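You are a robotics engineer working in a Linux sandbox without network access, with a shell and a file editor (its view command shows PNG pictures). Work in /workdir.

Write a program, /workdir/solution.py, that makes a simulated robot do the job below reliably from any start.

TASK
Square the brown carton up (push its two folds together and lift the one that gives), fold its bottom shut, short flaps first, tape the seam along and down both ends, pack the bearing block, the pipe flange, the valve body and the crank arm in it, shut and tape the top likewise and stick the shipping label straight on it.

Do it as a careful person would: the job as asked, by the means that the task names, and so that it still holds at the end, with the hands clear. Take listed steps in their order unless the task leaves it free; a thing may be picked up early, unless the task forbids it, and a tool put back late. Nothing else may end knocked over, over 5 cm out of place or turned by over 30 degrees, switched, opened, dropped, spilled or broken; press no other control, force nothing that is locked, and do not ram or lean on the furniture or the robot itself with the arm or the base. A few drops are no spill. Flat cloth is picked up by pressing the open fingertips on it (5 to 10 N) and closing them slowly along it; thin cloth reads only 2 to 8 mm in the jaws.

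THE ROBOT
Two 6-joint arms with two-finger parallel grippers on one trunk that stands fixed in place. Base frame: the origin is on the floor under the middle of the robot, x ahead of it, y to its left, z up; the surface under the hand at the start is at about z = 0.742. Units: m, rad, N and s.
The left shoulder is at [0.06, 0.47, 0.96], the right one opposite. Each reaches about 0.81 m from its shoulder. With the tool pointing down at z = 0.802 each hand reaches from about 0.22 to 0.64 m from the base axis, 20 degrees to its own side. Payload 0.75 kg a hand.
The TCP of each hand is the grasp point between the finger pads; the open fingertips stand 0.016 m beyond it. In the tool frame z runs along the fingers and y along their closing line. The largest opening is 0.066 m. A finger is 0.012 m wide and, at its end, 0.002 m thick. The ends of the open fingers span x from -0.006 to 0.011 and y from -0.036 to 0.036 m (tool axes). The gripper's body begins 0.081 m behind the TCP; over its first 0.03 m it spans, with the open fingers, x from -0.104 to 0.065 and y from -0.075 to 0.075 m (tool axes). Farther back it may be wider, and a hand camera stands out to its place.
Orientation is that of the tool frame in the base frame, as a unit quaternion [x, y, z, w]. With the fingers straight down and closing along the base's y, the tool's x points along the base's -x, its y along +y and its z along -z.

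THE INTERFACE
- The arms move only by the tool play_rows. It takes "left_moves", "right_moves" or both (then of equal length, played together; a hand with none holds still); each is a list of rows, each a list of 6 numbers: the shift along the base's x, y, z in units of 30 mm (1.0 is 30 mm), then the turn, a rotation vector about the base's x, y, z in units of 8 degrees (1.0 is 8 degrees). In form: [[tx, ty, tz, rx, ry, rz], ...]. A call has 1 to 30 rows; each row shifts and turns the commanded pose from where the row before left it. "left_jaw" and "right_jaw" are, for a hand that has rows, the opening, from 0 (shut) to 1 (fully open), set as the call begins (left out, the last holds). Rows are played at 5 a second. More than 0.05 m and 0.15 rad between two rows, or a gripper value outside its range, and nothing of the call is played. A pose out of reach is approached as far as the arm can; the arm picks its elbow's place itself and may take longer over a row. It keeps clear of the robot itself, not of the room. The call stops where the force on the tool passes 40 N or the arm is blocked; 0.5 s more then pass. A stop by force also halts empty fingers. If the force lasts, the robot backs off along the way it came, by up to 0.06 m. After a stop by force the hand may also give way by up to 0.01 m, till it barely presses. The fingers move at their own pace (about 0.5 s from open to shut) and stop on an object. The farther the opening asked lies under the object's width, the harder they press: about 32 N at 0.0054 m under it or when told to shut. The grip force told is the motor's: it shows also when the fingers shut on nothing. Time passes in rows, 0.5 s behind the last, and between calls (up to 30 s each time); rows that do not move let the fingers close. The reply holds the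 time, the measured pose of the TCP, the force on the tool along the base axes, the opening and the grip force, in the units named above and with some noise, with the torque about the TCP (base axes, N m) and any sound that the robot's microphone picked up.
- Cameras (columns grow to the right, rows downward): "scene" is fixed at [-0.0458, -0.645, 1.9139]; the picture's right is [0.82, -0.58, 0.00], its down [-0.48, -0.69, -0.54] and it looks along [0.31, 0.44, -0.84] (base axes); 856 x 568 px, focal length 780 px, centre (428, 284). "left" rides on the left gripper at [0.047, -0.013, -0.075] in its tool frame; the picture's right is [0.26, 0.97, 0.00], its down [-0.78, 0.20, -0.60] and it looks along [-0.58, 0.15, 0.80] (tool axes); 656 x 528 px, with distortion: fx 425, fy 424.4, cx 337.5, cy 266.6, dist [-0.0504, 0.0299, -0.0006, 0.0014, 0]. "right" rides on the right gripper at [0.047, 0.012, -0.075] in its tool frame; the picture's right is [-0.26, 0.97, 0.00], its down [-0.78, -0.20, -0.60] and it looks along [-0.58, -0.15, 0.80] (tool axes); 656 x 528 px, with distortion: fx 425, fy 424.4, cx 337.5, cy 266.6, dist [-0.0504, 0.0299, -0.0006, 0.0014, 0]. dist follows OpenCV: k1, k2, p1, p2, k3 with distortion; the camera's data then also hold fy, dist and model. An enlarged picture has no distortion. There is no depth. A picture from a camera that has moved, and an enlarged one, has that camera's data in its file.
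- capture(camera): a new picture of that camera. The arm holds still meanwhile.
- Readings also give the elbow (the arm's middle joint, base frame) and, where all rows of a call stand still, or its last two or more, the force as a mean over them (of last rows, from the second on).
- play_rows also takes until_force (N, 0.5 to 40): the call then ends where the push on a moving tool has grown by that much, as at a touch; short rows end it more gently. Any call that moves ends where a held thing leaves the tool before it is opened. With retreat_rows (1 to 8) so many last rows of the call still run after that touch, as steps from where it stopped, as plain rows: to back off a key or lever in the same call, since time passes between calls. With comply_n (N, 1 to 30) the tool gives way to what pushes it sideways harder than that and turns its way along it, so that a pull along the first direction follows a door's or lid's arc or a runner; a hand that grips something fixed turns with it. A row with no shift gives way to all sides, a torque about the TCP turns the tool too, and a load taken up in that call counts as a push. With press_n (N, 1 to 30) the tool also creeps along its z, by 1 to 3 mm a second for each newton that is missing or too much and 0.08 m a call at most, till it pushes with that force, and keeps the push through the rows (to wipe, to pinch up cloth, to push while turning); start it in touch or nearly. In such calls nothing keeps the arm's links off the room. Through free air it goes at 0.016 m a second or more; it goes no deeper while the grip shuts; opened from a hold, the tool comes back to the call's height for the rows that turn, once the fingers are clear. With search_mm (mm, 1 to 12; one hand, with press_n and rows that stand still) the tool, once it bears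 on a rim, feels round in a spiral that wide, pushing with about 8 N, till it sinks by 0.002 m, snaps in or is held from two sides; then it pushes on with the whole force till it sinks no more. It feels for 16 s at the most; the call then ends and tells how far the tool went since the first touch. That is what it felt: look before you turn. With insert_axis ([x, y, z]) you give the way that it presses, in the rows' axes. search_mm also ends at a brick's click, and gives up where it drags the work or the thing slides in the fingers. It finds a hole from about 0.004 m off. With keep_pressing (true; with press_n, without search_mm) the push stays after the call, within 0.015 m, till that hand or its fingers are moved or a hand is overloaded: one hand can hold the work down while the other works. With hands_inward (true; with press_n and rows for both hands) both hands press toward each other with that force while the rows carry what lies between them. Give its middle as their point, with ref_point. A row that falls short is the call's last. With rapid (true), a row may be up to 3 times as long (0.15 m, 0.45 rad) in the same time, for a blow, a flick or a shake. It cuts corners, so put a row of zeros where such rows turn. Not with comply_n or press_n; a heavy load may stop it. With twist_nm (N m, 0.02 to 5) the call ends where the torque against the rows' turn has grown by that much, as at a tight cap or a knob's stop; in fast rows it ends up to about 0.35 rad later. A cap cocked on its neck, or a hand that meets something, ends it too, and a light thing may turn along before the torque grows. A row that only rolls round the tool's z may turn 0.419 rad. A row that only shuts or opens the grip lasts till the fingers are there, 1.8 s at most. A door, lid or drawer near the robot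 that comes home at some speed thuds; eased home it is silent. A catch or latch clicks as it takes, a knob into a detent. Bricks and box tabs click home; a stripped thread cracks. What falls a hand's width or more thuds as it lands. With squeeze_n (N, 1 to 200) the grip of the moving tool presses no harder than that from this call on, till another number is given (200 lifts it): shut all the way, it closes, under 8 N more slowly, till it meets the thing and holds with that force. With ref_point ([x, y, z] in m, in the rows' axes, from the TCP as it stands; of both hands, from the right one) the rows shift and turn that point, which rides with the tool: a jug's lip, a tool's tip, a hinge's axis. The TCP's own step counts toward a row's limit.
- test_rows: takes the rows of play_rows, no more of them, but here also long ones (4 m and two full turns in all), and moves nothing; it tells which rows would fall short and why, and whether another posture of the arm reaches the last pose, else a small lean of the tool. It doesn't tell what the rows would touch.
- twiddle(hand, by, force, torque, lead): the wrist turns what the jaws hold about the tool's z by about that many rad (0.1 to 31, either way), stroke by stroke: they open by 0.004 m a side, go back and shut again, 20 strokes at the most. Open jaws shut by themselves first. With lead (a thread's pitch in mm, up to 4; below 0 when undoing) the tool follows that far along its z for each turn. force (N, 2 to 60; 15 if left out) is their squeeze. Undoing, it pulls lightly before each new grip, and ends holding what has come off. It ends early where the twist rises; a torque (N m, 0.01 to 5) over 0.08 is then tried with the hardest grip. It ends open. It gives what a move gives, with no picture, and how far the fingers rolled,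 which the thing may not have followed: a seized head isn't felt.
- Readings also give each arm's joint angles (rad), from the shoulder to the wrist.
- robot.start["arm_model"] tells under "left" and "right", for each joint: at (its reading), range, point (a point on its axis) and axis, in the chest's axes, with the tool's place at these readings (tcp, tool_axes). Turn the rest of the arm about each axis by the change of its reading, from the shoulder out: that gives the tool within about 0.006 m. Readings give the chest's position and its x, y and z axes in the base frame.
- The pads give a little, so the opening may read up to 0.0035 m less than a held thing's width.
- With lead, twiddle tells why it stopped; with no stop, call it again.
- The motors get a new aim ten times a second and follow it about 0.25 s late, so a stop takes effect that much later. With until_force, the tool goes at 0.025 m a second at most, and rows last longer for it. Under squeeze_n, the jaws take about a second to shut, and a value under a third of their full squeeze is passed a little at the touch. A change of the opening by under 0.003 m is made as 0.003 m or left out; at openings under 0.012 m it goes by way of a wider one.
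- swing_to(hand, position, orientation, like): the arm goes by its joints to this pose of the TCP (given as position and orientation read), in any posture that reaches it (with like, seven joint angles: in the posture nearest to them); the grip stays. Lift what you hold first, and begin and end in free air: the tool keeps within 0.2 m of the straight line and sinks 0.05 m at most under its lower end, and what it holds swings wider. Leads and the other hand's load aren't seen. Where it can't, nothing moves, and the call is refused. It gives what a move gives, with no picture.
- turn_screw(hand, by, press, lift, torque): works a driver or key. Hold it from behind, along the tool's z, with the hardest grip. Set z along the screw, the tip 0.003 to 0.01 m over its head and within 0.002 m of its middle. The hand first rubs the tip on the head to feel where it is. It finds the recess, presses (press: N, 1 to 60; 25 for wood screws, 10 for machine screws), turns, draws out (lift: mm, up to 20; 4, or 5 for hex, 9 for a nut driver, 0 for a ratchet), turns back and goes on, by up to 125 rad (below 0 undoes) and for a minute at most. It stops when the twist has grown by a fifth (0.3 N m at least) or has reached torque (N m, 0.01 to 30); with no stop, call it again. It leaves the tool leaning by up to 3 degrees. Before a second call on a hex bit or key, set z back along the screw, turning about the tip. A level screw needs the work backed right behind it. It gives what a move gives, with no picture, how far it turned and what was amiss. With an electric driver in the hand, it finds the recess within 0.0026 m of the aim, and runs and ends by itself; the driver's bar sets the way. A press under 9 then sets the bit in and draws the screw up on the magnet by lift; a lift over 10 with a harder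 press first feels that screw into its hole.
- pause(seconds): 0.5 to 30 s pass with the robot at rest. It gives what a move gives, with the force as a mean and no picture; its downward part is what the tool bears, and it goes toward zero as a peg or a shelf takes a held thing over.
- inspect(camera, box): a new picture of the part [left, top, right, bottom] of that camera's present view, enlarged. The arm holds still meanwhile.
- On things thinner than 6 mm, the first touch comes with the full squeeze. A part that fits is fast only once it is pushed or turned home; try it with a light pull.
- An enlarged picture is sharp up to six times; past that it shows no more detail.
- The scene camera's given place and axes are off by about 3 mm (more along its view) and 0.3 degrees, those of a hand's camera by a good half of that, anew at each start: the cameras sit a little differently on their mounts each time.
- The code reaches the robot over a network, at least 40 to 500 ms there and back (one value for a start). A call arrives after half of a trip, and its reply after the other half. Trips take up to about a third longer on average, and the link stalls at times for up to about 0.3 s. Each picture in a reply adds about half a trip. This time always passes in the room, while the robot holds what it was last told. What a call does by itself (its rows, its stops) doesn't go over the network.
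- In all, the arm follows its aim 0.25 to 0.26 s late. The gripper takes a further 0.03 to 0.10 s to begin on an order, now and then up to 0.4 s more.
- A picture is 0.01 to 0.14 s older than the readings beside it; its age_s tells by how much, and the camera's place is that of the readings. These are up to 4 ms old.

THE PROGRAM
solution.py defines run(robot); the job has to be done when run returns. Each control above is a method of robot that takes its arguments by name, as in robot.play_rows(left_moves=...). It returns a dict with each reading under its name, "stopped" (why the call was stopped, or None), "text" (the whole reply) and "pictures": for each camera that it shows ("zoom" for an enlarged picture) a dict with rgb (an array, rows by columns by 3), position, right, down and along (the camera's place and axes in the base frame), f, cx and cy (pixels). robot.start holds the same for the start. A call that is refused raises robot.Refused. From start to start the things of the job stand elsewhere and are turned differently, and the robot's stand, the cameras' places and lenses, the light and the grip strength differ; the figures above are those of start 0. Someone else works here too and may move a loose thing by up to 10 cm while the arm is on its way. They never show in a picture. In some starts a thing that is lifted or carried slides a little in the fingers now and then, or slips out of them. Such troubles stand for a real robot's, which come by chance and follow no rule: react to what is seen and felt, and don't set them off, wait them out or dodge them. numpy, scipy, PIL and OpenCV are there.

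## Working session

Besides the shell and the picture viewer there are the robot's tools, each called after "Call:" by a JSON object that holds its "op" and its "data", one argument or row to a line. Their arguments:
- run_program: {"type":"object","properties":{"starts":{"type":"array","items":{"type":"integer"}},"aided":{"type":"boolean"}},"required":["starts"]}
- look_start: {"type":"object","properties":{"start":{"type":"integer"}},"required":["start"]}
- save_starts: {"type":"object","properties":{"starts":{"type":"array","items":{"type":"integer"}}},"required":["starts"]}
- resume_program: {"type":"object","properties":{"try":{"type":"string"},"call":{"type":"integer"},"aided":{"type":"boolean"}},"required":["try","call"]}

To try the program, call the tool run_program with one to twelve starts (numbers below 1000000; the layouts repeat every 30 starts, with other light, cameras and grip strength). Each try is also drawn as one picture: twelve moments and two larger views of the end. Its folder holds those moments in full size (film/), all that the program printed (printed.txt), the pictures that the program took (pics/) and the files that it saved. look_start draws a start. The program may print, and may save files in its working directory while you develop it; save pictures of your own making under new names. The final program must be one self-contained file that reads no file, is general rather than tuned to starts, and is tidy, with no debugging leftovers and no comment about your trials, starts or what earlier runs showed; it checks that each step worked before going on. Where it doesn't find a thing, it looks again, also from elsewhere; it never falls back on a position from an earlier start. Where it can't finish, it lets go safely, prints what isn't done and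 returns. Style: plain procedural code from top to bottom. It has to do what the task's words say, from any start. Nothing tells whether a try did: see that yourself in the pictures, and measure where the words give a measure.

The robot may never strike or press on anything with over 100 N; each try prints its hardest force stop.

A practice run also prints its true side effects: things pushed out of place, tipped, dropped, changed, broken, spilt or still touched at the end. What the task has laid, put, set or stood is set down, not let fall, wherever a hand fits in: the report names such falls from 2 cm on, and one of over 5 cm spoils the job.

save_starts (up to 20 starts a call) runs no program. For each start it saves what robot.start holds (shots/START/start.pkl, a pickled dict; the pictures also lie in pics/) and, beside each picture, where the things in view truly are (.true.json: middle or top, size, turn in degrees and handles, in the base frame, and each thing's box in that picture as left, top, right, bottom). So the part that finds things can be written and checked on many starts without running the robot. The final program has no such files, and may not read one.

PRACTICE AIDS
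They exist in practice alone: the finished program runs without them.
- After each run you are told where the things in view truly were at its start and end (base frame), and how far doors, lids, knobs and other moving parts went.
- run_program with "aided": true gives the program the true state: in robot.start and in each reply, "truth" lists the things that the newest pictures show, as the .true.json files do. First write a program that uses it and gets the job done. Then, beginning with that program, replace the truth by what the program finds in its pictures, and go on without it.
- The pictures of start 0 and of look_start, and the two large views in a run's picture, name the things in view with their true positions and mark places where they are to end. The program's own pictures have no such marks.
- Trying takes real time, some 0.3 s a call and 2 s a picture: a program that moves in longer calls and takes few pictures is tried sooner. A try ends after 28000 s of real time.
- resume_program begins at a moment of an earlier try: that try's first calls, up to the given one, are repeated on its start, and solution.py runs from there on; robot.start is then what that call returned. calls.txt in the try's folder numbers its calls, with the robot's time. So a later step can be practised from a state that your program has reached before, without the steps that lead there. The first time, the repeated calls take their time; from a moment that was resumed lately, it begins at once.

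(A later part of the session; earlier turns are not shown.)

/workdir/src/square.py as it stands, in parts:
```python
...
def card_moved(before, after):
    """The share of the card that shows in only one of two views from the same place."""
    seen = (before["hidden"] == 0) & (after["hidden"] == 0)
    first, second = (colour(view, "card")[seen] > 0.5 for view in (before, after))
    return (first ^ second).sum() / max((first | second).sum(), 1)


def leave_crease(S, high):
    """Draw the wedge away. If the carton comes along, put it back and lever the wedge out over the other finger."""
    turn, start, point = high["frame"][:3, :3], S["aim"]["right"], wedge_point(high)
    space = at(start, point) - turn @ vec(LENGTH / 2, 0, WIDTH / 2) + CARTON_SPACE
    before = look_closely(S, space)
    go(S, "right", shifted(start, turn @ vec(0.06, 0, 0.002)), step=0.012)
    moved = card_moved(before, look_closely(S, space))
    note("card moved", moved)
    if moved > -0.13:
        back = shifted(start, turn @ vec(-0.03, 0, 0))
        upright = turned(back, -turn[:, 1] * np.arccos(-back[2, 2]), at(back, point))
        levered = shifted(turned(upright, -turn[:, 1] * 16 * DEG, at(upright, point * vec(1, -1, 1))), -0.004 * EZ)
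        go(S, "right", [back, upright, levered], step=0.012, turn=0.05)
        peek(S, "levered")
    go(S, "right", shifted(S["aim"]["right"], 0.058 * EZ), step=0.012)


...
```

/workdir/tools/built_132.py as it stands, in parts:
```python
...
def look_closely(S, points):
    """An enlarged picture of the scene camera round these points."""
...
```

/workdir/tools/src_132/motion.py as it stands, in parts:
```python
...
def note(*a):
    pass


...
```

View /tmp/a.png

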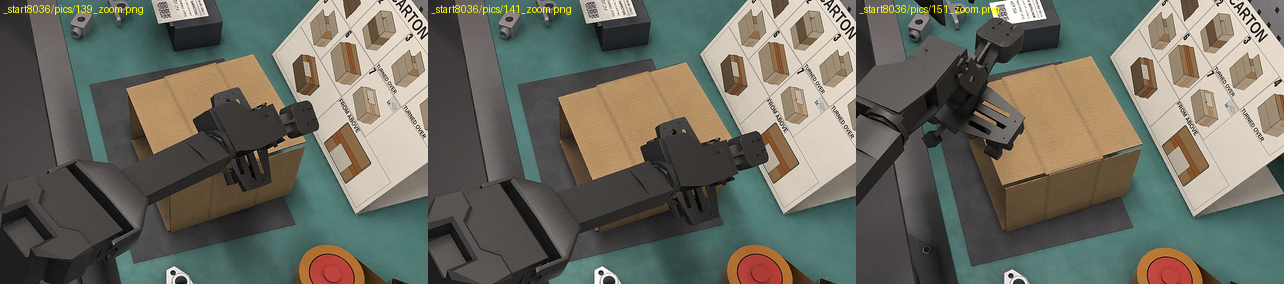

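Call:
{"op": "run_program", "data": {
  "starts": [8014,8025,8031],
  "aided": true
}}

```text
start 8014: the program ran to its end; ended at 242 s after 107 calls; force stops 0; side effects: none; picture: runs/135_start8014/film.png
truly, at the start (base frame, m): brown carton middle [0.369, 0.056, 0.744], turned -82.0 degrees; bearing block middle [0.286, 0.263, 0.754], turned 142.0 degrees; brown carton inside top [0.325, 0.051, 0.82], turned -82.0 degrees; pipe flange middle [0.251, -0.331, 0.756], turned -84.0 degrees; valve body middle [0.288, 0.428, 0.757], turned 72.0 degrees; crank arm middle [0.245, -0.459, 0.752], turned 70.0 degrees; shipping label middle [0.469, 0.303, 0.815], turned -69.0 degrees; brown carton left wall middle [0.365, 0.091, 0.75], turned to 2.0 degrees (shut 90.0, open 0.0); brown carton left top flap middle [0.449, 0.103, 0.75], turned to 0.0 degrees (shut 90.0, open 0.0); label feeder middle [0.493, 0.312, 0.777], turned -69.0 degrees; brown carton left bottom flap middle [0.28, 0.08, 0.75], turned to 0.0 degrees (shut 90.0, open 0.0); brown carton front top flap middle [0.457, 0.068, 0.744], turned to 0.0 degrees (shut 90.0, open 0.0); brown carton front bottom flap middle [0.281, 0.045, 0.744], turned to 0.0 degrees (shut 90.0, open 0.0); brown carton back bottom flap middle [0.301, -0.104, 0.753], turned to 0.0 degrees (shut 90.0, open 0.0); brown carton back wall middle [0.389, -0.092, 0.753], turned to 178.0 degrees (shut 90.0, open 0.0); brown carton back top flap middle [0.477, -0.08, 0.753], turned to 0.0 degrees (shut 90.0, open 0.0)
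truly, at the end (base frame, m): brown carton middle [0.379, -0.014, 0.744], turned -86.0 degrees; bearing block middle [0.286, 0.263, 0.754], turned 142.0 degrees; pipe flange middle [0.251, -0.331, 0.756], turned -84.0 degrees; valve body middle [0.288, 0.428, 0.757], turned 72.0 degrees; crank arm middle [0.245, -0.459, 0.752], turned 70.0 degrees; shipping label middle [0.469, 0.303, 0.815], turned -69.0 degrees; brown carton back bottom flap middle [0.29, -0.013, 0.897], turned to 0.0 degrees (shut 90.0, open 0.0); brown carton back wall middle [0.378, -0.007, 0.897], turned to 87.2 degrees (shut 90.0, open 0.0); brown carton left bottom flap middle [0.286, 0.095, 0.821], turned to -0.0 degrees (shut 90.0, open 0.0); brown carton right bottom flap middle [0.302, -0.128, 0.82], turned to 0.0 degrees (shut 90.0, open 0.0); brown carton left wall middle [0.371, 0.101, 0.821], turned to 92.8 degrees (shut 90.0, open 0.0); brown carton back top flap middle [0.467, 0.0, 0.897], turned to 0.0 degrees (shut 90.0, open 0.0); brown carton right wall middle [0.386, -0.122, 0.821], turned to 92.8 degrees (shut 90.0, open 0.0); brown carton left top flap middle [0.456, 0.107, 0.821], turned to -0.0 degrees (shut 90.0, open 0.0); brown carton right top flap middle [0.471, -0.116, 0.82], turned to 0.0 degrees (shut 90.0, open 0.0); brown carton front bottom flap middle [0.29, -0.02, 0.744], turned to 0.2 degrees (shut 90.0, open 0.0)
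truly, parts that move: brown carton left wall turns from 90 (shut) to 0 (open) degrees: 2 at the start, 2 to 135 on the way, 92.8 at the end; brown carton left top flap turns from 90 (shut) to 0 (open) degrees: 0 at the start, 0 to 0 on the way, -0 at the end; brown carton left bottom flap turns from 90 (shut) to 0 (open) degrees: 0 at the start, 0 to 0 on the way, -0 at the end; brown carton front top flap turns from 90 (shut) to 0 (open) degrees: 0 at the start, 0 to 0 on the way, 0 at the end; brown carton front bottom flap turns from 90 (shut) to 0 (open) degrees: 0 at the start, 0 to 0.2 on the way, 0.2 at the end; brown carton back bottom flap turns from 90 (shut) to 0 (open) degrees: 0 at the start, 0 to 0 on the way, 0 at the end; brown carton back wall turns from 90 (shut) to 0 (open) degrees: 178 at the start, 45 to 178 on the way, 87.2 at the end; brown carton back top flap turns from 90 (shut) to 0 (open) degrees: 0 at the start, 0 to 0 on the way, 0 at the end

start 8025: the program ran to its end; ended at 266 s after 124 calls; force stops 0; side effects: none; picture: runs/135_start8025/film.png
truly, at the start (base frame, m): brown carton middle [0.404, -0.089, 0.744], turned -55.0 degrees; bearing block middle [0.323, 0.258, 0.754], turned 107.0 degrees; pipe flange middle [0.304, -0.331, 0.756], turned 169.0 degrees; valve body middle [0.486, 0.381, 0.757], turned 149.0 degrees; crank arm middle [0.332, -0.436, 0.752], turned 93.0 degrees; shipping label middle [0.405, 0.26, 0.815], turned -92.0 degrees; brown carton back bottom flap middle [0.418, -0.262, 0.753], turned to 0.0 degrees (shut 90.0, open 0.0); brown carton back wall middle [0.49, -0.211, 0.753], turned to 178.0 degrees (shut 90.0, open 0.0); red tape gun middle [0.532, -0.377,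 0.769], turned 13.0 degrees; brown carton front bottom flap middle [0.331, -0.14, 0.744], turned to 0.0 degrees (shut 90.0, open 0.0); label feeder middle [0.431, 0.259, 0.777], turned -92.0 degrees; brown carton back top flap middle [0.563, -0.16, 0.753], turned to 0.0 degrees (shut 90.0, open 0.0); brown carton left bottom flap middle [0.314, -0.109, 0.75], turned to 0.0 degrees (shut 90.0, open 0.0); brown carton left wall middle [0.383, -0.06, 0.75], turned to 2.0 degrees (shut 90.0, open 0.0); brown carton left top flap middle [0.453, -0.011, 0.75], turned to 0.0 degrees (shut 90.0, open 0.0); brown carton front top flap middle [0.476, -0.037, 0.744], turned to 0.0 degrees (shut 90.0, open 0.0)
truly, at the end (base frame, m): brown carton middle [0.453, -0.106, 0.744], turned -88.0 degrees; bearing block middle [0.323, 0.258, 0.754], turned 107.0 degrees; pipe flange middle [0.304, -0.331, 0.756], turned 169.0 degrees; valve body middle [0.486, 0.381, 0.757], turned 149.0 degrees; crank arm middle [0.332, -0.436, 0.752], turned 93.0 degrees; shipping label middle [0.405, 0.26, 0.815], turned -92.0 degrees; brown carton back bottom flap middle [0.364, -0.101, 0.897], turned to 0.0 degrees (shut 90.0, open 0.0); brown carton back wall middle [0.453, -0.099, 0.897], turned to 87.2 degrees (shut 90.0, open 0.0); brown carton left bottom flap middle [0.365, 0.007, 0.821], turned to -0.0 degrees (shut 90.0, open 0.0); brown carton right bottom flap middle [0.371, -0.217, 0.82], turned to -0.0 degrees (shut 90.0, open 0.0); brown carton left wall middle [0.449, 0.009, 0.821], turned to 92.8 degrees (shut 90.0, open 0.0); brown carton right wall middle [0.456, -0.214, 0.821], turned to 92.8 degrees (shut 90.0, open 0.0); brown carton back top flap middle [0.541, -0.096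, 0.897], turned to 0.0 degrees (shut 90.0, open 0.0); brown carton left top flap middle [0.534, 0.012, 0.821], turned to -0.0 degrees (shut 90.0, open 0.0); brown carton right top flap middle [0.541, -0.212, 0.82], turned to -0.0 degrees (shut 90.0, open 0.0); brown carton front bottom flap middle [0.364, -0.109, 0.744], turned to 0.1 degrees (shut 90.0, open 0.0)
truly, parts that move: brown carton back bottom flap turns from 90 (shut) to 0 (open) degrees: 0 at the start, 0 to 0 on the way, 0 at the end; brown carton back wall turns from 90 (shut) to 0 (open) degrees: 178 at the start, 45 to 178 on the way, 87.2 at the end; brown carton front bottom flap turns from 90 (shut) to 0 (open) degrees: 0 at the start, 0 to 0.1 on the way, 0.1 at the end; brown carton back top flap turns from 90 (shut) to 0 (open) degrees: 0 at the start, 0 to 0 on the way, 0 at the end; brown carton left bottom flap turns from 90 (shut) to 0 (open) degrees: 0 at the start, 0 to 0 on the way, -0 at the end; brown carton left wall turns from 90 (shut) to 0 (open) degrees: 2 at the start, 2 to 135 on the way, 92.8 at the end; brown carton left top flap turns from 90 (shut) to 0 (open) degrees: 0 at the start, 0 to 0 on the way, -0 at the end; brown carton front top flap turns from 90 (shut) to 0 (open) degrees: 0 at the start, 0 to 0.1 on the way, 0.1 at the end

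start 8031: the program ran to its end; ended at 233 s after 118 calls; force stops 0; side effects: none; picture: runs/135_start8031/film.png
truly, at the start (base frame, m): brown carton middle [0.503, 0.02, 0.744], turned -105.0 degrees; bearing block middle [0.384, 0.289, 0.754], turned -172.0 degrees; pipe flange middle [0.362, -0.301, 0.756], turned -126.0 degrees; valve body middle [0.484, 0.417, 0.757], turned 72.0 degrees; crank arm middle [0.373, -0.415, 0.752], turned -101.0 degrees; shipping label middle [0.496, 0.261, 0.815], turned -78.0 degrees; label feeder middle [0.522, 0.267, 0.777], turned -78.0 degrees; brown carton left bottom flap middle [0.43, 0.076, 0.75], turned to 0.0 degrees (shut 90.0, open 0.0); brown carton left wall middle [0.512, 0.054, 0.75], turned to 2.0 degrees (shut 90.0, open 0.0); brown carton front bottom flap middle [0.417, 0.043, 0.744], turned to 0.0 degrees (shut 90.0, open 0.0); brown carton back bottom flap middle [0.378, -0.102, 0.753], turned to 0.0 degrees (shut 90.0, open 0.0); brown carton left top flap middle [0.594, 0.032, 0.75], turned to 0.0 degrees (shut 90.0, open 0.0); brown carton back wall middle [0.464, -0.124, 0.753], turned to 178.0 degrees (shut 90.0, open 0.0); brown carton front top flap middle [0.588, -0.003, 0.744], turned to 0.0 degrees (shut 90.0, open 0.0); brown carton back top flap middle [0.55, -0.147, 0.753], turned to 0.0 degrees (shut 90.0, open 0.0)
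truly, at the end (base frame, m): brown carton middle [0.47, -0.092, 0.744], turned -93.0 degrees; bearing block middle [0.384, 0.289, 0.754], turned -172.0 degrees; pipe flange middle [0.361, -0.301, 0.756], turned -124.0 degrees; valve body middle [0.484, 0.417, 0.757], turned 72.0 degrees; crank arm middle [0.373, -0.415, 0.752], turned -101.0 degrees; shipping label middle [0.496, 0.261, 0.815], turned -78.0 degrees; brown carton back bottom flap middle [0.382, -0.08, 0.897], turned to 0.0 degrees (shut 90.0, open 0.0); brown carton back wall middle [0.47, -0.085, 0.897], turned to 87.3 degrees (shut 90.0, open 0.0); brown carton left bottom flap middle [0.391, 0.028, 0.821], turned to -0.0 degrees (shut 90.0, open 0.0); brown carton right bottom flap middle [0.379, -0.195, 0.82], turned to 0.1 degrees (shut 90.0, open 0.0); brown carton left wall middle [0.476, 0.023, 0.821], turned to 92.7 degrees (shut 90.0, open 0.0); brown carton right wall middle [0.464, -0.2, 0.821], turned to 92.7 degrees (shut 90.0, open 0.0); brown carton back top flap middle [0.559, -0.089, 0.897], turned to 0.0 degrees (shut 90.0, open 0.0); brown carton left top flap middle [0.561, 0.019, 0.821], turned to -0.0 degrees (shut 90.0, open 0.0); brown carton right top flap middle [0.549, -0.205, 0.82], turned to 0.0 degrees (shut 90.0, open 0.0); brown carton front bottom flap middle [0.381, -0.087, 0.744], turned to 0.1 degrees (shut 90.0, open 0.0)
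truly, parts that move: brown carton left bottom flap turns from 90 (shut) to 0 (open) degrees: 0 at the start, 0 to 0 on the way, -0 at the end; brown carton left wall turns from 90 (shut) to 0 (open) degrees: 2 at the start, 2 to 135 on the way, 92.7 at the end; brown carton front bottom flap turns from 90 (shut) to 0 (open) degrees: 0 at the start, 0 to 0.1 on the way, 0.1 at the end; brown carton back bottom flap turns from 90 (shut) to 0 (open) degrees: 0 at the start, 0 to 0 on the way, 0 at the end; brown carton left top flap turns from 90 (shut) to 0 (open) degrees: 0 at the start, 0 to 0 on the way, -0 at the end; brown carton back wall turns from 90 (shut) to 0 (open) degrees: 178 at the start, 45 to 178 on the way, 87.3 at the end; brown carton front top flap turns from 90 (shut) to 0 (open) degrees: 0 at the start, 0 to 0.1 on the way, 0.1 at the end; brown carton back top flap turns from 90 (shut) to 0 (open) degrees: 0 at the start, 0 to 0 on the way, 0 at the end
```

```bash
cd /workdir && sed -i 's/if moved > -0.13:/if moved > 0.12:/' src/square.py && python3 - <<'EOF'
p='/workdir/src/square.py'; s=open(p).read()
old='''    moved = card_moved(before, look_closely(S, space))
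    note("card moved", moved)
    if moved > 0.12:
'''
assert old in s
s=s.replace(old,'''    if card_moved(before, look_closely(S, space)) > 0.12:
''')
open(p,'w').write(s)
EOF
python3 tools/build.py && diff tools/built_132.py solution.py; python3 -m pyflakes solution.py 2>&1 | head; cp solution.py tools/built_136.py; cp -r src tools/src_136; (cd /tmp && mkdir -p chk && cp /workdir/solution.py chk/ && cd chk && python3 -c "import solution; print('ok', solution.run)"); md5sum solution.py
```

```text
unused: [] twice: []
2895 lines, longest 128
2589a2590,2610
> def card_moved(before, after):
>     """The share of the card that shows in only one of two views from the same place."""
>     seen = (before["hidden"] == 0) & (after["hidden"] == 0)
>     first, second = (colour(view, "card")[seen] > 0.5 for view in (before, after))
>     return (first ^ second).sum() / max((first | second).sum(), 1)
> 
> 
> def leave_crease(S, high):
>     """Draw the wedge away. If the carton comes along, put it back and lever the wedge out over the other finger."""
>     turn, start, point = high["frame"][:3, :3], S["aim"]["right"], wedge_point(high)
>     space = at(start, point) - turn @ vec(LENGTH / 2, 0, WIDTH / 2) + CARTON_SPACE
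>     before = look_closely(S, space)
>     go(S, "right", shifted(start, turn @ vec(0.06, 0, 0.002)), step=0.012)
>     if card_moved(before, look_closely(S, space)) > 0.12:
>         back = shifted(start, turn @ vec(-0.03, 0, 0))
>         upright = turned(back, -turn[:, 1] * np.arccos(-back[2, 2]), at(back, point))
>         levered = shifted(turned(upright, -turn[:, 1] * 16 * DEG, at(upright, point * vec(1, -1, 1))), -0.004 * EZ)
>         go(S, "right", [back, upright, levered], step=0.012, turn=0.05)
>     go(S, "right", shifted(S["aim"]["right"], 0.058 * EZ), step=0.012)
> 
> 
2610c2631
<     go(S, "right", [shifted(S["aim"]["right"], turn @ vec(0.06, 0, up)) for up in (0.002, 0.06)], step=0.012)
---
>     leave_crease(S, high)
python3.13: No module named pyflakes
ok <function run at 0x7f0ec79b2ac0>
10f4c6b8d49ec435edd4f6039b0eb4d1  solution.py
```

Call:
{"op": "run_program", "data": {
  "starts": [9001,9003,9006,9008,9011,9013,9016,9018,9020,9023,9026,9028]
}}

```text
start 9001: the program ran to its end; ended at 1552 s after 882 calls; force stops 0; side effects: none; picture: runs/136_start9001/film.png
truly, at the start (base frame, m): brown carton middle [0.473, 0.07, 0.744], turned -94.0 degrees; bearing block middle [0.339, 0.483, 0.754], turned -94.0 degrees; brown carton inside top [0.428, 0.073, 0.82], turned -94.0 degrees; pipe flange middle [0.317, -0.331, 0.756], turned 78.0 degrees; valve body middle [0.346, 0.31, 0.757], turned 95.0 degrees; crank arm middle [0.289, -0.498, 0.752], turned 91.0 degrees; shipping label middle [0.474, 0.306, 0.815], turned -95.0 degrees; brown carton back bottom flap middle [0.373, -0.073, 0.753], turned to 0.0 degrees (shut 90.0, open 0.0); brown carton back wall middle [0.462, -0.08, 0.753], turned to 178.0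 degrees (shut 90.0, open 0.0); brown carton right wall middle [0.459, -0.115, 0.746], turned to 2.0 degrees (shut 90.0, open 0.0); label feeder middle [0.5, 0.304, 0.777], turned -95.0 degrees; brown carton front bottom flap middle [0.384, 0.076, 0.744], turned to 0.0 degrees (shut 90.0, open 0.0); brown carton left bottom flap middle [0.39, 0.111, 0.75], turned to 0.0 degrees (shut 90.0, open 0.0); brown carton back top flap middle [0.55, -0.086, 0.753], turned to 0.0 degrees (shut 90.0, open 0.0); brown carton right top flap middle [0.544, -0.121, 0.746], turned to -0.0 degrees (shut 90.0, open 0.0); brown carton left wall middle [0.475, 0.105, 0.75], turned to 2.0 degrees (shut 90.0, open 0.0)
truly, at the end (base frame, m): brown carton middle [0.378, 0.041, 0.794], turned -21.0 degrees; shipping label middle [0.366, 0.002, 0.847], turned -111.0 degrees; label feeder middle [0.5, 0.304, 0.777], turned -95.0 degrees; red tape gun middle [0.52, -0.389, 0.769], turned -13.0 degrees; brown carton back wall middle [0.327, -0.104, 0.794], turned to 91.5 degrees (shut 90.0, open 0.0); brown carton back top flap middle [0.341, -0.069, 0.845], turned to 89.9 degrees (shut 90.0, open 0.0); brown carton right top flap middle [0.421, -0.059, 0.841], turned to 90.0 degrees (shut 90.0, open 0.0); brown carton left top flap middle [0.284, -0.005, 0.841], turned to 90.0 degrees (shut 90.0, open 0.0); brown carton right wall middle [0.457, -0.072, 0.794], turned to 88.5 degrees (shut 90.0, open 0.0); brown carton front top flap middle [0.365, 0.005, 0.845], turned to 90.3 degrees (shut 90.0, open 0.0); brown carton left wall middle [0.248, 0.008, 0.794], turned to 88.5 degrees (shut 90.0, open 0.0)
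truly, parts that move: brown carton back bottom flap turns from 90 (shut) to 0 (open) degrees: 0 at the start, 0 to 90.3 on the way, 90 at the end; brown carton back wall turns from 90 (shut) to 0 (open) degrees: 178 at the start, 45 to 178 on the way, 91.5 at the end; brown carton right wall turns from 90 (shut) to 0 (open) degrees: 2 at the start, 2 to 135 on the way, 88.5 at the end; brown carton front bottom flap turns from 90 (shut) to 0 (open) degrees: 0 at the start, 0 to 90.3 on the way, 90 at the end; brown carton left bottom flap turns from 90 (shut) to 0 (open) degrees: 0 at the start, 0 to 142.5 on the way, 89.7 at the end; brown carton back top flap turns from 90 (shut) to 0 (open) degrees: 0 at the start, -83.7 to 90.3 on the way, 89.9 at the end; brown carton right top flap turns from 90 (shut) to 0 (open) degrees: -0 at the start, -0 to 144.1 on the way, 90 at the end; brown carton left wall turns from 90 (shut) to 0 (open) degrees: 2 at the start, 2 to 135 on the way, 88.5 at the end
The carton is packed, taped and labelled.

start 9003: the program ran to its end; ended at 1380 s after 911 calls; force stops 0; side effects: none; picture: runs/136_start9003/film.png
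truly, at the start (base frame, m): brown carton middle [0.393, -0.025, 0.744], turned -77.0 degrees; bearing block middle [0.323, 0.351, 0.754], turned 129.0 degrees; brown carton inside top [0.349, -0.035, 0.82], turned -77.0 degrees; pipe flange middle [0.288, -0.272, 0.756], turned -89.0 degrees; valve body middle [0.308, 0.479, 0.757], turned 122.0 degrees; crank arm middle [0.334, -0.504, 0.752], turned 36.0 degrees; shipping label middle [0.45, 0.308, 0.815], turned -100.0 degrees; brown carton back bottom flap middle [0.339, -0.191, 0.753], turned to 0.0 degrees (shut 90.0, open 0.0); brown carton back wall middle [0.426, -0.171, 0.753], turned to 178.0 degrees (shut 90.0, open 0.0); brown carton front bottom flap middle [0.306, -0.045, 0.744], turned to 0.0 degrees (shut 90.0, open 0.0); brown carton left bottom flap middle [0.302, -0.01, 0.75], turned to 0.0 degrees (shut 90.0, open 0.0); brown carton left wall middle [0.385, 0.009, 0.75], turned to 2.0 degrees (shut 90.0, open 0.0); brown carton back top flap middle [0.513, -0.152, 0.753], turned to 0.0 degrees (shut 90.0, open 0.0); brown carton left top flap middle [0.468, 0.028, 0.75], turned to 0.0 degrees (shut 90.0, open 0.0); label feeder middle [0.475, 0.303, 0.777], turned -100.0 degrees; brown carton front top flap middle [0.479, -0.005, 0.744], turned to 0.0 degrees (shut 90.0, open 0.0)
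truly, at the end (base frame, m): brown carton middle [0.379, 0.027, 0.794], turned -26.0 degrees; shipping label middle [0.366, -0.011, 0.847], turned -116.0 degrees; label feeder middle [0.475, 0.303, 0.777], turned -100.0 degrees; brown carton back wall middle [0.316, -0.113, 0.794], turned to 92.1 degrees (shut 90.0, open 0.0); brown carton back top flap middle [0.333, -0.078, 0.846], turned to 89.3 degrees (shut 90.0, open 0.0); red tape gun middle [0.531, -0.341, 0.769], turned 15.0 degrees; brown carton right top flap middle [0.413, -0.076, 0.841], turned to 90.6 degrees (shut 90.0, open 0.0); brown carton right wall middle [0.448, -0.092, 0.794], turned to 87.9 degrees (shut 90.0, open 0.0); brown carton left top flap middle [0.282, -0.009, 0.841], turned to 90.0 degrees (shut 90.0, open 0.0); brown carton front top flap middle [0.362, -0.007, 0.845], turned to 90.3 degrees (shut 90.0, open 0.0); brown carton left wall middle [0.247, 0.007, 0.794], turned to 87.9 degrees (shut 90.0, open 0.0)
truly, parts that move: brown carton back bottom flap turns from 90 (shut) to 0 (open) degrees: 0 at the start, -3 to 90.3 on the way, 90 at the end; brown carton back wall turns from 90 (shut) to 0 (open) degrees: 178 at the start, 45 to 178 on the way, 92.1 at the end; brown carton front bottom flap turns from 90 (shut) to 0 (open) degrees: 0 at the start, -3.9 to 90.3 on the way, 90 at the end; brown carton left bottom flap turns from 90 (shut) to 0 (open) degrees: 0 at the start, 0 to 150 on the way, 89.7 at the end; brown carton left wall turns from 90 (shut) to 0 (open) degrees: 2 at the start, 2 to 135 on the way, 87.9 at the end; brown carton back top flap turns from 90 (shut) to 0 (open) degrees: 0 at the start, -82.8 to 90.3 on the way, 89.3 at the end; brown carton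 left top flap turns from 90 (shut) to 0 (open) degrees: 0 at the start, 0 to 138.7 on the way, 90 at the end; brown carton front top flap turns from 90 (shut) to 0 (open) degrees: 0 at the start, -81 to 90.4 on the way, 90.3 at the end
The carton is packed, taped and labelled.

start 9006: the program ran to its end; ended at 1455 s after 885 calls; force stops 0; side effects: none; picture: runs/136_start9006/film.png
truly, at the start (base frame, m): brown carton middle [0.364, -0.015, 0.744], turned -77.0 degrees; bearing block middle [0.341, 0.403, 0.754], turned -120.0 degrees; brown carton inside top [0.32, -0.025, 0.82], turned -77.0 degrees; pipe flange middle [0.247, -0.413, 0.756], turned 89.0 degrees; valve body middle [0.475, 0.383, 0.757], turned -3.0 degrees; shipping label middle [0.363, 0.257, 0.815], turned -91.0 degrees; brown carton back bottom flap middle [0.311, -0.181, 0.753], turned to 0.0 degrees (shut 90.0, open 0.0); brown carton back wall middle [0.397, -0.161, 0.753], turned to 178.0 degrees (shut 90.0, open 0.0); brown carton front bottom flap middle [0.277, -0.035, 0.744], turned to 0.0 degrees (shut 90.0, open 0.0); brown carton left bottom flap middle [0.273, 0.0, 0.75], turned to 0.0 degrees (shut 90.0, open 0.0); brown carton back top flap middle [0.484, -0.141, 0.753], turned to 0.0 degrees (shut 90.0, open 0.0); brown carton left wall middle [0.356, 0.019, 0.75], turned to 2.0 degrees (shut 90.0, open 0.0); label feeder middle [0.389, 0.256, 0.777], turned -91.0 degrees; brown carton front top flap middle [0.451, 0.005, 0.744], turned to 0.0 degrees (shut 90.0, open 0.0); brown carton left top flap middle [0.439, 0.038, 0.75], turned to 0.0 degrees (shut 90.0, open 0.0); red tape gun middle [0.455, -0.39, 0.769], turned 7.0 degrees
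truly, at the end (base frame, m): brown carton middle [0.389, 0.048, 0.794], turned -26.0 degrees; shipping label middle [0.376, 0.012, 0.847], turned -117.0 degrees; label feeder middle [0.389, 0.256, 0.777], turned -91.0 degrees; red tape gun middle [0.459, -0.402, 0.769], turned -10.0 degrees; brown carton back wall middle [0.326, -0.092, 0.794], turned to 92.1 degrees (shut 90.0, open 0.0); brown carton back top flap middle [0.343, -0.058, 0.845], turned to 89.4 degrees (shut 90.0, open 0.0); brown carton right top flap middle [0.423, -0.055, 0.841], turned to 90.0 degrees (shut 90.0, open 0.0); brown carton left top flap middle [0.292, 0.012, 0.841], turned to 90.0 degrees (shut 90.0, open 0.0); brown carton left wall middle [0.257, 0.027, 0.794], turned to 87.9 degrees (shut 90.0, open 0.0); brown carton front top flap middle [0.372, 0.014, 0.845], turned to 90.3 degrees (shut 90.0, open 0.0); brown carton right wall middle [0.458, -0.071, 0.794], turned to 87.9 degrees (shut 90.0, open 0.0)
truly, parts that move: brown carton back bottom flap turns from 90 (shut) to 0 (open) degrees: 0 at the start, 0 to 90.3 on the way, 90 at the end; brown carton back wall turns from 90 (shut) to 0 (open) degrees: 178 at the start, 45 to 178 on the way, 92.1 at the end; brown carton front bottom flap turns from 90 (shut) to 0 (open) degrees: 0 at the start, 0 to 90.3 on the way, 90 at the end; brown carton left bottom flap turns from 90 (shut) to 0 (open) degrees: 0 at the start, 0 to 143.7 on the way, 89.7 at the end; brown carton back top flap turns from 90 (shut) to 0 (open) degrees: 0 at the start, -82.1 to 90.3 on the way, 89.4 at the end; brown carton left wall turns from 90 (shut) to 0 (open) degrees: 2 at the start, 2 to 135 on the way, 87.9 at the end; brown carton front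 top flap turns from 90 (shut) to 0 (open) degrees: 0 at the start, -81.3 to 90.3 on the way, 90.3 at the end; brown carton left top flap turns from 90 (shut) to 0 (open) degrees: 0 at the start, 0 to 144.9 on the way, 90 at the end
The carton is packed, taped and labelled.

start 9008: the program ran to its end; ended at 1178 s after 711 calls; force stops 0; side effects: none; picture: runs/136_start9008/film.png
truly, at the start (base frame, m): brown carton middle [0.447, 0.015, 0.744], turned -75.0 degrees; bearing block middle [0.4, 0.297, 0.754], turned 110.0 degrees; brown carton inside top [0.404, 0.003, 0.82], turned -75.0 degrees; pipe flange middle [0.323, -0.298, 0.757], turned 79.0 degrees; valve body middle [0.474, 0.313, 0.757], turned -98.0 degrees; crank arm middle [0.445, -0.506, 0.752], turned -4.0 degrees; shipping label middle [0.586, 0.265, 0.815], turned -107.0 degrees; brown carton back bottom flap middle [0.4, -0.153, 0.753], turned to 0.0 degrees (shut 90.0, open 0.0); brown carton right bottom flap middle [0.412, -0.186, 0.746], turned to -0.0 degrees (shut 90.0, open 0.0); brown carton front bottom flap middle [0.361, -0.008, 0.744], turned to 0.0 degrees (shut 90.0, open 0.0); brown carton back wall middle [0.485, -0.13, 0.753], turned to 178.0 degrees (shut 90.0, open 0.0); brown carton left bottom flap middle [0.356, 0.027, 0.75], turned to 0.0 degrees (shut 90.0, open 0.0); brown carton right wall middle [0.494, -0.164, 0.746], turned to 2.0 degrees (shut 90.0, open 0.0); brown carton left wall middle [0.438, 0.049, 0.75], turned to 2.0 degrees (shut 90.0, open 0.0); brown carton back top flap middle [0.571, -0.107, 0.753], turned to 0.0 degrees (shut 90.0, open 0.0); brown carton left top flap middle [0.52, 0.07, 0.75], turned to 0.0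 degrees (shut 90.0, open 0.0)
truly, at the end (base frame, m): brown carton middle [0.43, 0.048, 0.794], turned -27.0 degrees; bearing block middle [0.346, -0.022, 0.763], turned 153.0 degrees; brown carton inside top [0.395, -0.02, 0.75], turned -27.0 degrees; pipe flange middle [0.452, -0.018, 0.765], turned 157.0 degrees; valve body middle [0.379, 0.028, 0.766], turned -25.0 degrees; crank arm middle [0.647, -0.382, 0.752], turned -78.0 degrees; shipping label middle [0.586, 0.265, 0.815], turned -107.0 degrees; brown carton back top flap middle [0.354, -0.114, 0.873], turned to -41.9 degrees (shut 90.0, open 0.0); red tape gun middle [0.549, -0.385, 0.777], turned 7.0 degrees; brown carton back wall middle [0.366, -0.091, 0.794], turned to 92.6 degrees (shut 90.0, open 0.0); brown carton left top flap middle [0.299, 0.03, 0.879], turned to 0.0 degrees (shut 90.0, open 0.0); brown carton front top flap middle [0.442, 0.072, 0.873], turned to -42.7 degrees (shut 90.0, open 0.0); brown carton right top flap middle [0.498, -0.072, 0.879], turned to -0.0 degrees (shut 90.0, open 0.0); brown carton left wall middle [0.299, 0.03, 0.794], turned to 87.4 degrees (shut 90.0, open 0.0); label feeder middle [0.611, 0.258, 0.777], turned -107.0 degrees; brown carton back bottom flap middle [0.384, -0.057, 0.744], turned to 90.0 degrees (shut 90.0, open 0.0)
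truly, parts that move: brown carton back bottom flap turns from 90 (shut) to 0 (open) degrees: 0 at the start, 0 to 90.4 on the way, 90 at the end; brown carton right bottom flap turns from 90 (shut) to 0 (open) degrees: -0 at the start, -0 to 144.7 on the way, 89.8 at the end; brown carton front bottom flap turns from 90 (shut) to 0 (open) degrees: 0 at the start, 0 to 90.3 on the way, 90.1 at the end; brown carton back wall turns from 90 (shut) to 0 (open) degrees: 178 at the start, 45 to 178 on the way, 92.6 at the end; brown carton left bottom flap turns from 90 (shut) to 0 (open) degrees: 0 at the start, 0 to 146.9 on the way, 89.8 at the end; brown carton right wall turns from 90 (shut) to 0 (open) degrees: 2 at the start, 2 to 135 on the way, 87.4 at the end; brown carton left wall turns from 90 (shut) to 0 (open) degrees: 2 at the start, 2 to 135 on the way, 87.4 at the end; brown carton back top flap turns from 90 (shut) to 0 (open) degrees: 0 at the start, -81.6 to 2.9 on the way, -41.9 at the end
the arms were stopped in row 9 (right hand): the held thing left the tool; the commanded pose is now the measured one
the tape gun has slipped out of the hand
the crank arm can't be found
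the crank arm can't be found
the crank arm can't be found
the crank arm can't be found
Giving up, since the crank arm isn't in the carton. Not done: packing the parts, folding the top's short flaps, shutting and taping the top, sticking the label on.

start 9011: the program ran to its end; ended at 1423 s after 839 calls; force stops 0; side effects: none; picture: runs/136_start9011/film.png
truly, at the start (base frame, m): brown carton middle [0.452, 0.031, 0.744], turned -83.0 degrees; bearing block middle [0.321, 0.299, 0.754], turned -111.0 degrees; brown carton inside top [0.408, 0.025, 0.82], turned -83.0 degrees; pipe flange middle [0.295, -0.279, 0.756], turned 125.0 degrees; valve body middle [0.31, 0.403, 0.757], turned -81.0 degrees; crank arm middle [0.292, -0.432, 0.752], turned 30.0 degrees; shipping label middle [0.475, 0.347, 0.815], turned -100.0 degrees; label feeder middle [0.501, 0.343, 0.777], turned -100.0 degrees; brown carton left wall middle [0.448, 0.065, 0.75], turned to 2.0 degrees (shut 90.0, open 0.0); brown carton left bottom flap middle [0.364, 0.055, 0.75], turned to 0.0 degrees (shut 90.0, open 0.0); brown carton back bottom flap middle [0.383, -0.129, 0.753], turned to 0.0 degrees (shut 90.0, open 0.0); brown carton left top flap middle [0.532, 0.076, 0.75], turned to 0.0 degrees (shut 90.0, open 0.0); brown carton front bottom flap middle [0.364, 0.02, 0.744], turned to 0.0 degrees (shut 90.0, open 0.0); brown carton front top flap middle [0.54, 0.042, 0.744], turned to 0.0 degrees (shut 90.0, open 0.0); brown carton back wall middle [0.471, -0.118, 0.753], turned to 178.0 degrees (shut 90.0, open 0.0); brown carton back top flap middle [0.559, -0.107, 0.753], turned to 0.0 degrees (shut 90.0, open 0.0)
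truly, at the end (base frame, m): brown carton middle [0.392, 0.043, 0.794], turned -28.0 degrees; shipping label middle [0.376, 0.006, 0.847], turned -118.0 degrees; label feeder middle [0.501, 0.343, 0.777], turned -100.0 degrees; red tape gun middle [0.519, -0.371, 0.769], turned -6.0 degrees; brown carton back wall middle [0.326, -0.096, 0.794], turned to 92.4 degrees (shut 90.0, open 0.0); brown carton back top flap middle [0.344, -0.062, 0.845], turned to 89.9 degrees (shut 90.0, open 0.0); brown carton right top flap middle [0.423, -0.062, 0.841], turned to 90.2 degrees (shut 90.0, open 0.0); brown carton left top flap middle [0.295, 0.01, 0.841], turned to 90.0 degrees (shut 90.0, open 0.0); brown carton right wall middle [0.458, -0.079, 0.794], turned to 87.6 degrees (shut 90.0, open 0.0); brown carton left wall middle [0.26, 0.026, 0.794], turned to 87.6 degrees (shut 90.0, open 0.0); brown carton front top flap middle [0.374, 0.009, 0.845], turned to 90.3 degrees (shut 90.0, open 0.0)
truly, parts that move: brown carton left wall turns from 90 (shut) to 0 (open) degrees: 2 at the start, 2 to 135 on the way, 87.6 at the end; brown carton left bottom flap turns from 90 (shut) to 0 (open) degrees: 0 at the start, 0 to 147.6 on the way, 89.7 at the end; brown carton back bottom flap turns from 90 (shut) to 0 (open) degrees: 0 at the start, 0 to 90.3 on the way, 90 at the end; brown carton left top flap turns from 90 (shut) to 0 (open) degrees: 0 at the start, 0 to 144.9 on the way, 90 at the end; brown carton front bottom flap turns from 90 (shut) to 0 (open) degrees: 0 at the start, 0 to 90.3 on the way, 90 at the end; brown carton front top flap turns from 90 (shut) to 0 (open) degrees: 0 at the start, -81.6 to 90.3 on the way, 90.3 at the end; brown carton back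 wall turns from 90 (shut) to 0 (open) degrees: 178 at the start, 45 to 178 on the way, 92.4 at the end; brown carton back top flap turns from 90 (shut) to 0 (open) degrees: 0 at the start, -80.6 to 90.3 on the way, 89.9 at the end
The carton is packed, taped and labelled.

start 9013: the program ran to its end; ended at 1336 s after 876 calls; force stops 0; side effects: none; picture: runs/136_start9013/film.png
truly, at the start (base frame, m): brown carton middle [0.485, -0.017, 0.744], turned -87.0 degrees; bearing block middle [0.376, 0.285, 0.754], turned -28.0 degrees; pipe flange middle [0.339, -0.277, 0.756], turned -151.0 degrees; valve body middle [0.38, 0.376, 0.757], turned 23.0 degrees; crank arm middle [0.335, -0.408, 0.752], turned -86.0 degrees; shipping label middle [0.492, 0.327, 0.815], turned -78.0 degrees; brown carton back bottom flap middle [0.406, -0.172, 0.753], turned to 0.0 degrees (shut 90.0, open 0.0); brown carton front bottom flap middle [0.397, -0.023, 0.744], turned to 0.0 degrees (shut 90.0, open 0.0); label feeder middle [0.518, 0.332, 0.777], turned -78.0 degrees; brown carton left bottom flap middle [0.398, 0.013, 0.75], turned to 0.0 degrees (shut 90.0, open 0.0); brown carton back wall middle [0.494, -0.167, 0.753], turned to 178.0 degrees (shut 90.0, open 0.0); brown carton left wall middle [0.483, 0.018, 0.75], turned to 2.0 degrees (shut 90.0, open 0.0); brown carton back top flap middle [0.583, -0.161, 0.753], turned to 0.0 degrees (shut 90.0, open 0.0); brown carton left top flap middle [0.568, 0.023, 0.75], turned to 0.0 degrees (shut 90.0, open 0.0); brown carton front top flap middle [0.574, -0.012, 0.744], turned to 0.0 degrees (shut 90.0, open 0.0)
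truly, at the end (base frame, m): brown carton middle [0.412, 0.05, 0.794], turned -22.0 degrees; shipping label middle [0.401, 0.007, 0.847], turned -112.0 degrees; label feeder middle [0.518, 0.332, 0.777], turned -78.0 degrees; brown carton back wall middle [0.359, -0.095, 0.794], turned to 91.9 degrees (shut 90.0, open 0.0); brown carton back top flap middle [0.373, -0.059, 0.845], turned to 89.9 degrees (shut 90.0, open 0.0); brown carton right top flap middle [0.453, -0.051, 0.841], turned to 90.0 degrees (shut 90.0, open 0.0); red tape gun middle [0.604, -0.377, 0.769], turned -6.0 degrees; brown carton left top flap middle [0.317, 0.006, 0.841], turned to 90.0 degrees (shut 90.0, open 0.0); brown carton left wall middle [0.281, 0.019, 0.794], turned to 88.1 degrees (shut 90.0, open 0.0); brown carton front top flap middle [0.397, 0.014, 0.845], turned to 90.3 degrees (shut 90.0, open 0.0); brown carton right wall middle [0.489, -0.064, 0.794], turned to 88.1 degrees (shut 90.0, open 0.0)
truly, parts that move: brown carton back bottom flap turns from 90 (shut) to 0 (open) degrees: 0 at the start, -1.7 to 90.4 on the way, 90 at the end; brown carton front bottom flap turns from 90 (shut) to 0 (open) degrees: 0 at the start, -1.8 to 90.3 on the way, 90 at the end; brown carton left bottom flap turns from 90 (shut) to 0 (open) degrees: 0 at the start, 0 to 140.8 on the way, 89.7 at the end; brown carton back wall turns from 90 (shut) to 0 (open) degrees: 178 at the start, 45 to 178 on the way, 91.9 at the end; brown carton left wall turns from 90 (shut) to 0 (open) degrees: 2 at the start, 2 to 135 on the way, 88.1 at the end; brown carton back top flap turns from 90 (shut) to 0 (open) degrees: 0 at the start, -80.7 to 90.3 on the way, 89.9 at the end; brown carton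 left top flap turns from 90 (shut) to 0 (open) degrees: 0 at the start, 0 to 138.7 on the way, 90 at the end; brown carton front top flap turns from 90 (shut) to 0 (open) degrees: 0 at the start, -82.8 to 90.3 on the way, 90.3 at the end
The carton is packed, taped and labelled.

start 9016: the program ran to its end; ended at 1417 s after 868 calls; force stops 0; side effects: none; picture: runs/136_start9016/film.png
truly, at the start (base frame, m): brown carton middle [0.36, 0.046, 0.744], turned -102.0 degrees; bearing block middle [0.302, 0.283, 0.754], turned -49.0 degrees; brown carton inside top [0.316, 0.056, 0.82], turned -102.0 degrees; pipe flange middle [0.276, -0.316, 0.756], turned -85.0 degrees; valve body middle [0.324, 0.41, 0.757], turned -42.0 degrees; crank arm middle [0.26, -0.444, 0.752], turned 130.0 degrees; shipping label middle [0.424, 0.296, 0.815], turned -86.0 degrees; label feeder middle [0.45, 0.298, 0.777], turned -86.0 degrees; brown carton back bottom flap middle [0.242, -0.081, 0.753], turned to 0.0 degrees (shut 90.0, open 0.0); brown carton back wall middle [0.328, -0.1, 0.753], turned to 178.0 degrees (shut 90.0, open 0.0); brown carton left bottom flap middle [0.284, 0.099, 0.75], turned to 0.0 degrees (shut 90.0, open 0.0); brown carton left wall middle [0.367, 0.081, 0.75], turned to 2.0 degrees (shut 90.0, open 0.0); brown carton front bottom flap middle [0.273, 0.065, 0.744], turned to 0.0 degrees (shut 90.0, open 0.0); brown carton back top flap middle [0.415, -0.119, 0.753], turned to 0.0 degrees (shut 90.0, open 0.0); brown carton left top flap middle [0.45, 0.063, 0.75], turned to 0.0 degrees (shut 90.0, open 0.0); brown carton front top flap middle [0.447, 0.028, 0.744], turned to 0.0 degrees (shut 90.0, open 0.0)
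truly, at the end (base frame, m): brown carton middle [0.39, 0.041, 0.794], turned -27.0 degrees; shipping label middle [0.375, 0.002, 0.847], turned -117.0 degrees; label feeder middle [0.45, 0.298, 0.777], turned -86.0 degrees; red tape gun middle [0.479, -0.348, 0.769], turned 32.0 degrees; brown carton back wall middle [0.325, -0.098, 0.794], turned to 91.4 degrees (shut 90.0, open 0.0); brown carton back top flap middle [0.342, -0.064, 0.845], turned to 89.8 degrees (shut 90.0, open 0.0); brown carton right top flap middle [0.423, -0.063, 0.841], turned to 90.0 degrees (shut 90.0, open 0.0); brown carton right wall middle [0.457, -0.079, 0.794], turned to 88.6 degrees (shut 90.0, open 0.0); brown carton left top flap middle [0.292, 0.005, 0.841], turned to 90.0 degrees (shut 90.0, open 0.0); brown carton left wall middle [0.257, 0.021, 0.794], turned to 88.6 degrees (shut 90.0, open 0.0); brown carton front top flap middle [0.373, 0.007, 0.845], turned to 90.3 degrees (shut 90.0, open 0.0)
truly, parts that move: brown carton back bottom flap turns from 90 (shut) to 0 (open) degrees: 0 at the start, -1.6 to 90.3 on the way, 90 at the end; brown carton back wall turns from 90 (shut) to 0 (open) degrees: 178 at the start, 45 to 178 on the way, 91.4 at the end; brown carton left bottom flap turns from 90 (shut) to 0 (open) degrees: 0 at the start, 0 to 139.2 on the way, 89.7 at the end; brown carton left wall turns from 90 (shut) to 0 (open) degrees: 2 at the start, 2 to 135 on the way, 88.6 at the end; brown carton front bottom flap turns from 90 (shut) to 0 (open) degrees: 0 at the start, -11.7 to 90.3 on the way, 90 at the end; brown carton back top flap turns from 90 (shut) to 0 (open) degrees: 0 at the start, -82.1 to 90.4 on the way, 89.8 at the end; brown carton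 left top flap turns from 90 (shut) to 0 (open) degrees: 0 at the start, 0 to 144.8 on the way, 90 at the end; brown carton front top flap turns from 90 (shut) to 0 (open) degrees: 0 at the start, -83.8 to 90.4 on the way, 90.3 at the end
The carton is packed, taped and labelled.

start 9018: the program ran to its end; ended at 1610 s after 849 calls; force stops 0; side effects: none; picture: runs/136_start9018/film.png
truly, at the start (base frame, m): brown carton middle [0.404, 0.036, 0.744], turned -79.0 degrees; bearing block middle [0.285, 0.407, 0.754], turned -33.0 degrees; brown carton inside top [0.36, 0.027, 0.82], turned -79.0 degrees; pipe flange middle [0.232, -0.272, 0.756], turned 68.0 degrees; valve body middle [0.253, 0.305, 0.757], turned -106.0 degrees; crank arm middle [0.27, -0.439, 0.752], turned -86.0 degrees; shipping label middle [0.432, 0.325, 0.815], turned -109.0 degrees; label feeder middle [0.456, 0.316, 0.777], turned -109.0 degrees; brown carton front bottom flap middle [0.316, 0.018, 0.744], turned to 0.0 degrees (shut 90.0, open 0.0); brown carton back bottom flap middle [0.346, -0.129, 0.753], turned to 0.0 degrees (shut 90.0, open 0.0); brown carton left bottom flap middle [0.313, 0.053, 0.75], turned to 0.0 degrees (shut 90.0, open 0.0); brown carton back wall middle [0.433, -0.111, 0.753], turned to 178.0 degrees (shut 90.0, open 0.0); brown carton left wall middle [0.397, 0.07, 0.75], turned to 2.0 degrees (shut 90.0, open 0.0); brown carton left top flap middle [0.48, 0.087, 0.75], turned to 0.0 degrees (shut 90.0, open 0.0); brown carton front top flap middle [0.491, 0.053, 0.744], turned to 0.0 degrees (shut 90.0, open 0.0); brown carton back top flap middle [0.52, -0.094, 0.753], turned to 0.0 degrees (shut 90.0, open 0.0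)
truly, at the end (base frame, m): brown carton middle [0.384, 0.05, 0.794], turned -26.0 degrees; shipping label middle [0.369, 0.015, 0.847], turned -116.0 degrees; label feeder middle [0.456, 0.316, 0.777], turned -109.0 degrees; red tape gun middle [0.471, -0.364, 0.769], turned -6.0 degrees; brown carton back wall middle [0.319, -0.089, 0.794], turned to 90.8 degrees (shut 90.0, open 0.0); brown carton back top flap middle [0.335, -0.055, 0.845], turned to 89.5 degrees (shut 90.0, open 0.0); brown carton left top flap middle [0.285, 0.013, 0.841], turned to 90.0 degrees (shut 90.0, open 0.0); brown carton left wall middle [0.251, 0.029, 0.794], turned to 89.2 degrees (shut 90.0, open 0.0); brown carton front top flap middle [0.367, 0.016, 0.845], turned to 90.3 degrees (shut 90.0, open 0.0); brown carton right wall middle [0.452, -0.068, 0.794], turned to 89.2 degrees (shut 90.0, open 0.0)
truly, parts that move: brown carton front bottom flap turns from 90 (shut) to 0 (open) degrees: 0 at the start, 0 to 90.3 on the way, 90 at the end; brown carton back bottom flap turns from 90 (shut) to 0 (open) degrees: 0 at the start, 0 to 90.3 on the way, 90 at the end; brown carton left bottom flap turns from 90 (shut) to 0 (open) degrees: 0 at the start, 0 to 144.7 on the way, 89.7 at the end; brown carton back wall turns from 90 (shut) to 0 (open) degrees: 178 at the start, 45 to 178 on the way, 90.8 at the end; brown carton left wall turns from 90 (shut) to 0 (open) degrees: 2 at the start, 2 to 135 on the way, 89.2 at the end; brown carton left top flap turns from 90 (shut) to 0 (open) degrees: 0 at the start, 0 to 138.6 on the way, 90 at the end; brown carton front top flap turns from 90 (shut) to 0 (open) degrees: 0 at the start, -80.1 to 90.3 on the way, 90.3 at the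 end; brown carton back top flap turns from 90 (shut) to 0 (open) degrees: 0 at the start, -81.2 to 90.3 on the way, 89.5 at the end
The carton is packed, taped and labelled.

start 9020: the program ran to its end; ended at 1284 s after 854 calls; force stops 0; side effects: none; picture: runs/136_start9020/film.png
truly, at the start (base frame, m): brown carton middle [0.418, -0.029, 0.744], turned -77.0 degrees; bearing block middle [0.353, 0.447, 0.754], turned -34.0 degrees; brown carton inside top [0.374, -0.039, 0.82], turned -77.0 degrees; pipe flange middle [0.312, -0.287, 0.756], turned -103.0 degrees; valve body middle [0.343, 0.334, 0.757], turned -145.0 degrees; crank arm middle [0.416, -0.499, 0.752], turned 175.0 degrees; shipping label middle [0.538, 0.314, 0.815], turned -102.0 degrees; brown carton back bottom flap middle [0.365, -0.195, 0.753], turned to 0.0 degrees (shut 90.0, open 0.0); brown carton front bottom flap middle [0.331, -0.049, 0.744], turned to 0.0 degrees (shut 90.0, open 0.0); brown carton back wall middle [0.452, -0.175, 0.753], turned to 178.0 degrees (shut 90.0, open 0.0); brown carton left bottom flap middle [0.327, -0.014, 0.75], turned to 0.0 degrees (shut 90.0, open 0.0); brown carton left wall middle [0.41, 0.006, 0.75], turned to 2.0 degrees (shut 90.0, open 0.0); label feeder middle [0.564, 0.309, 0.777], turned -102.0 degrees; brown carton left top flap middle [0.492, 0.025, 0.75], turned to 0.0 degrees (shut 90.0, open 0.0); brown carton back top flap middle [0.538, -0.154, 0.753], turned to 0.0 degrees (shut 90.0, open 0.0); brown carton front top flap middle [0.504, -0.008, 0.744], turned to 0.0 degrees (shut 90.0, open 0.0)
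truly, at the end (base frame, m): brown carton middle [0.382, 0.03, 0.794], turned -25.0 degrees; shipping label middle [0.365, -0.008, 0.847], turned -115.0 degrees; brown carton back wall middle [0.322, -0.112, 0.794], turned to 91.9 degrees (shut 90.0, open 0.0); brown carton back top flap middle [0.338, -0.077, 0.845], turned to 89.9 degrees (shut 90.0, open 0.0); label feeder middle [0.564, 0.309, 0.777], turned -102.0 degrees; brown carton right top flap middle [0.419, -0.073, 0.841], turned to 90.0 degrees (shut 90.0, open 0.0); red tape gun middle [0.562, -0.364, 0.769], turned -7.0 degrees; brown carton right wall middle [0.454, -0.088, 0.794], turned to 88.1 degrees (shut 90.0, open 0.0); brown carton left top flap middle [0.286, -0.009, 0.841], turned to 90.0 degrees (shut 90.0, open 0.0); brown carton front top flap middle [0.366, -0.005, 0.845], turned to 90.3 degrees (shut 90.0, open 0.0); brown carton left wall middle [0.251, 0.006, 0.794], turned to 88.1 degrees (shut 90.0, open 0.0)
truly, parts that move: brown carton back bottom flap turns from 90 (shut) to 0 (open) degrees: 0 at the start, -1.3 to 90.4 on the way, 90 at the end; brown carton front bottom flap turns from 90 (shut) to 0 (open) degrees: 0 at the start, -1.7 to 90.3 on the way, 90 at the end; brown carton back wall turns from 90 (shut) to 0 (open) degrees: 178 at the start, 45 to 178 on the way, 91.9 at the end; brown carton left bottom flap turns from 90 (shut) to 0 (open) degrees: 0 at the start, 0 to 142.8 on the way, 89.7 at the end; brown carton left wall turns from 90 (shut) to 0 (open) degrees: 2 at the start, 2 to 135 on the way, 88.1 at the end; brown carton left top flap turns from 90 (shut) to 0 (open) degrees: 0 at the start, 0 to 138.6 on the way, 90 at the end; brown carton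 back top flap turns from 90 (shut) to 0 (open) degrees: 0 at the start, -81.3 to 90.3 on the way, 89.9 at the end; brown carton front top flap turns from 90 (shut) to 0 (open) degrees: 0 at the start, -85.1 to 90.3 on the way, 90.3 at the end
The carton is packed, taped and labelled.

start 9023: the program ran to its end; ended at 1565 s after 868 calls; force stops 0; side effects: none; picture: runs/136_start9023/film.png
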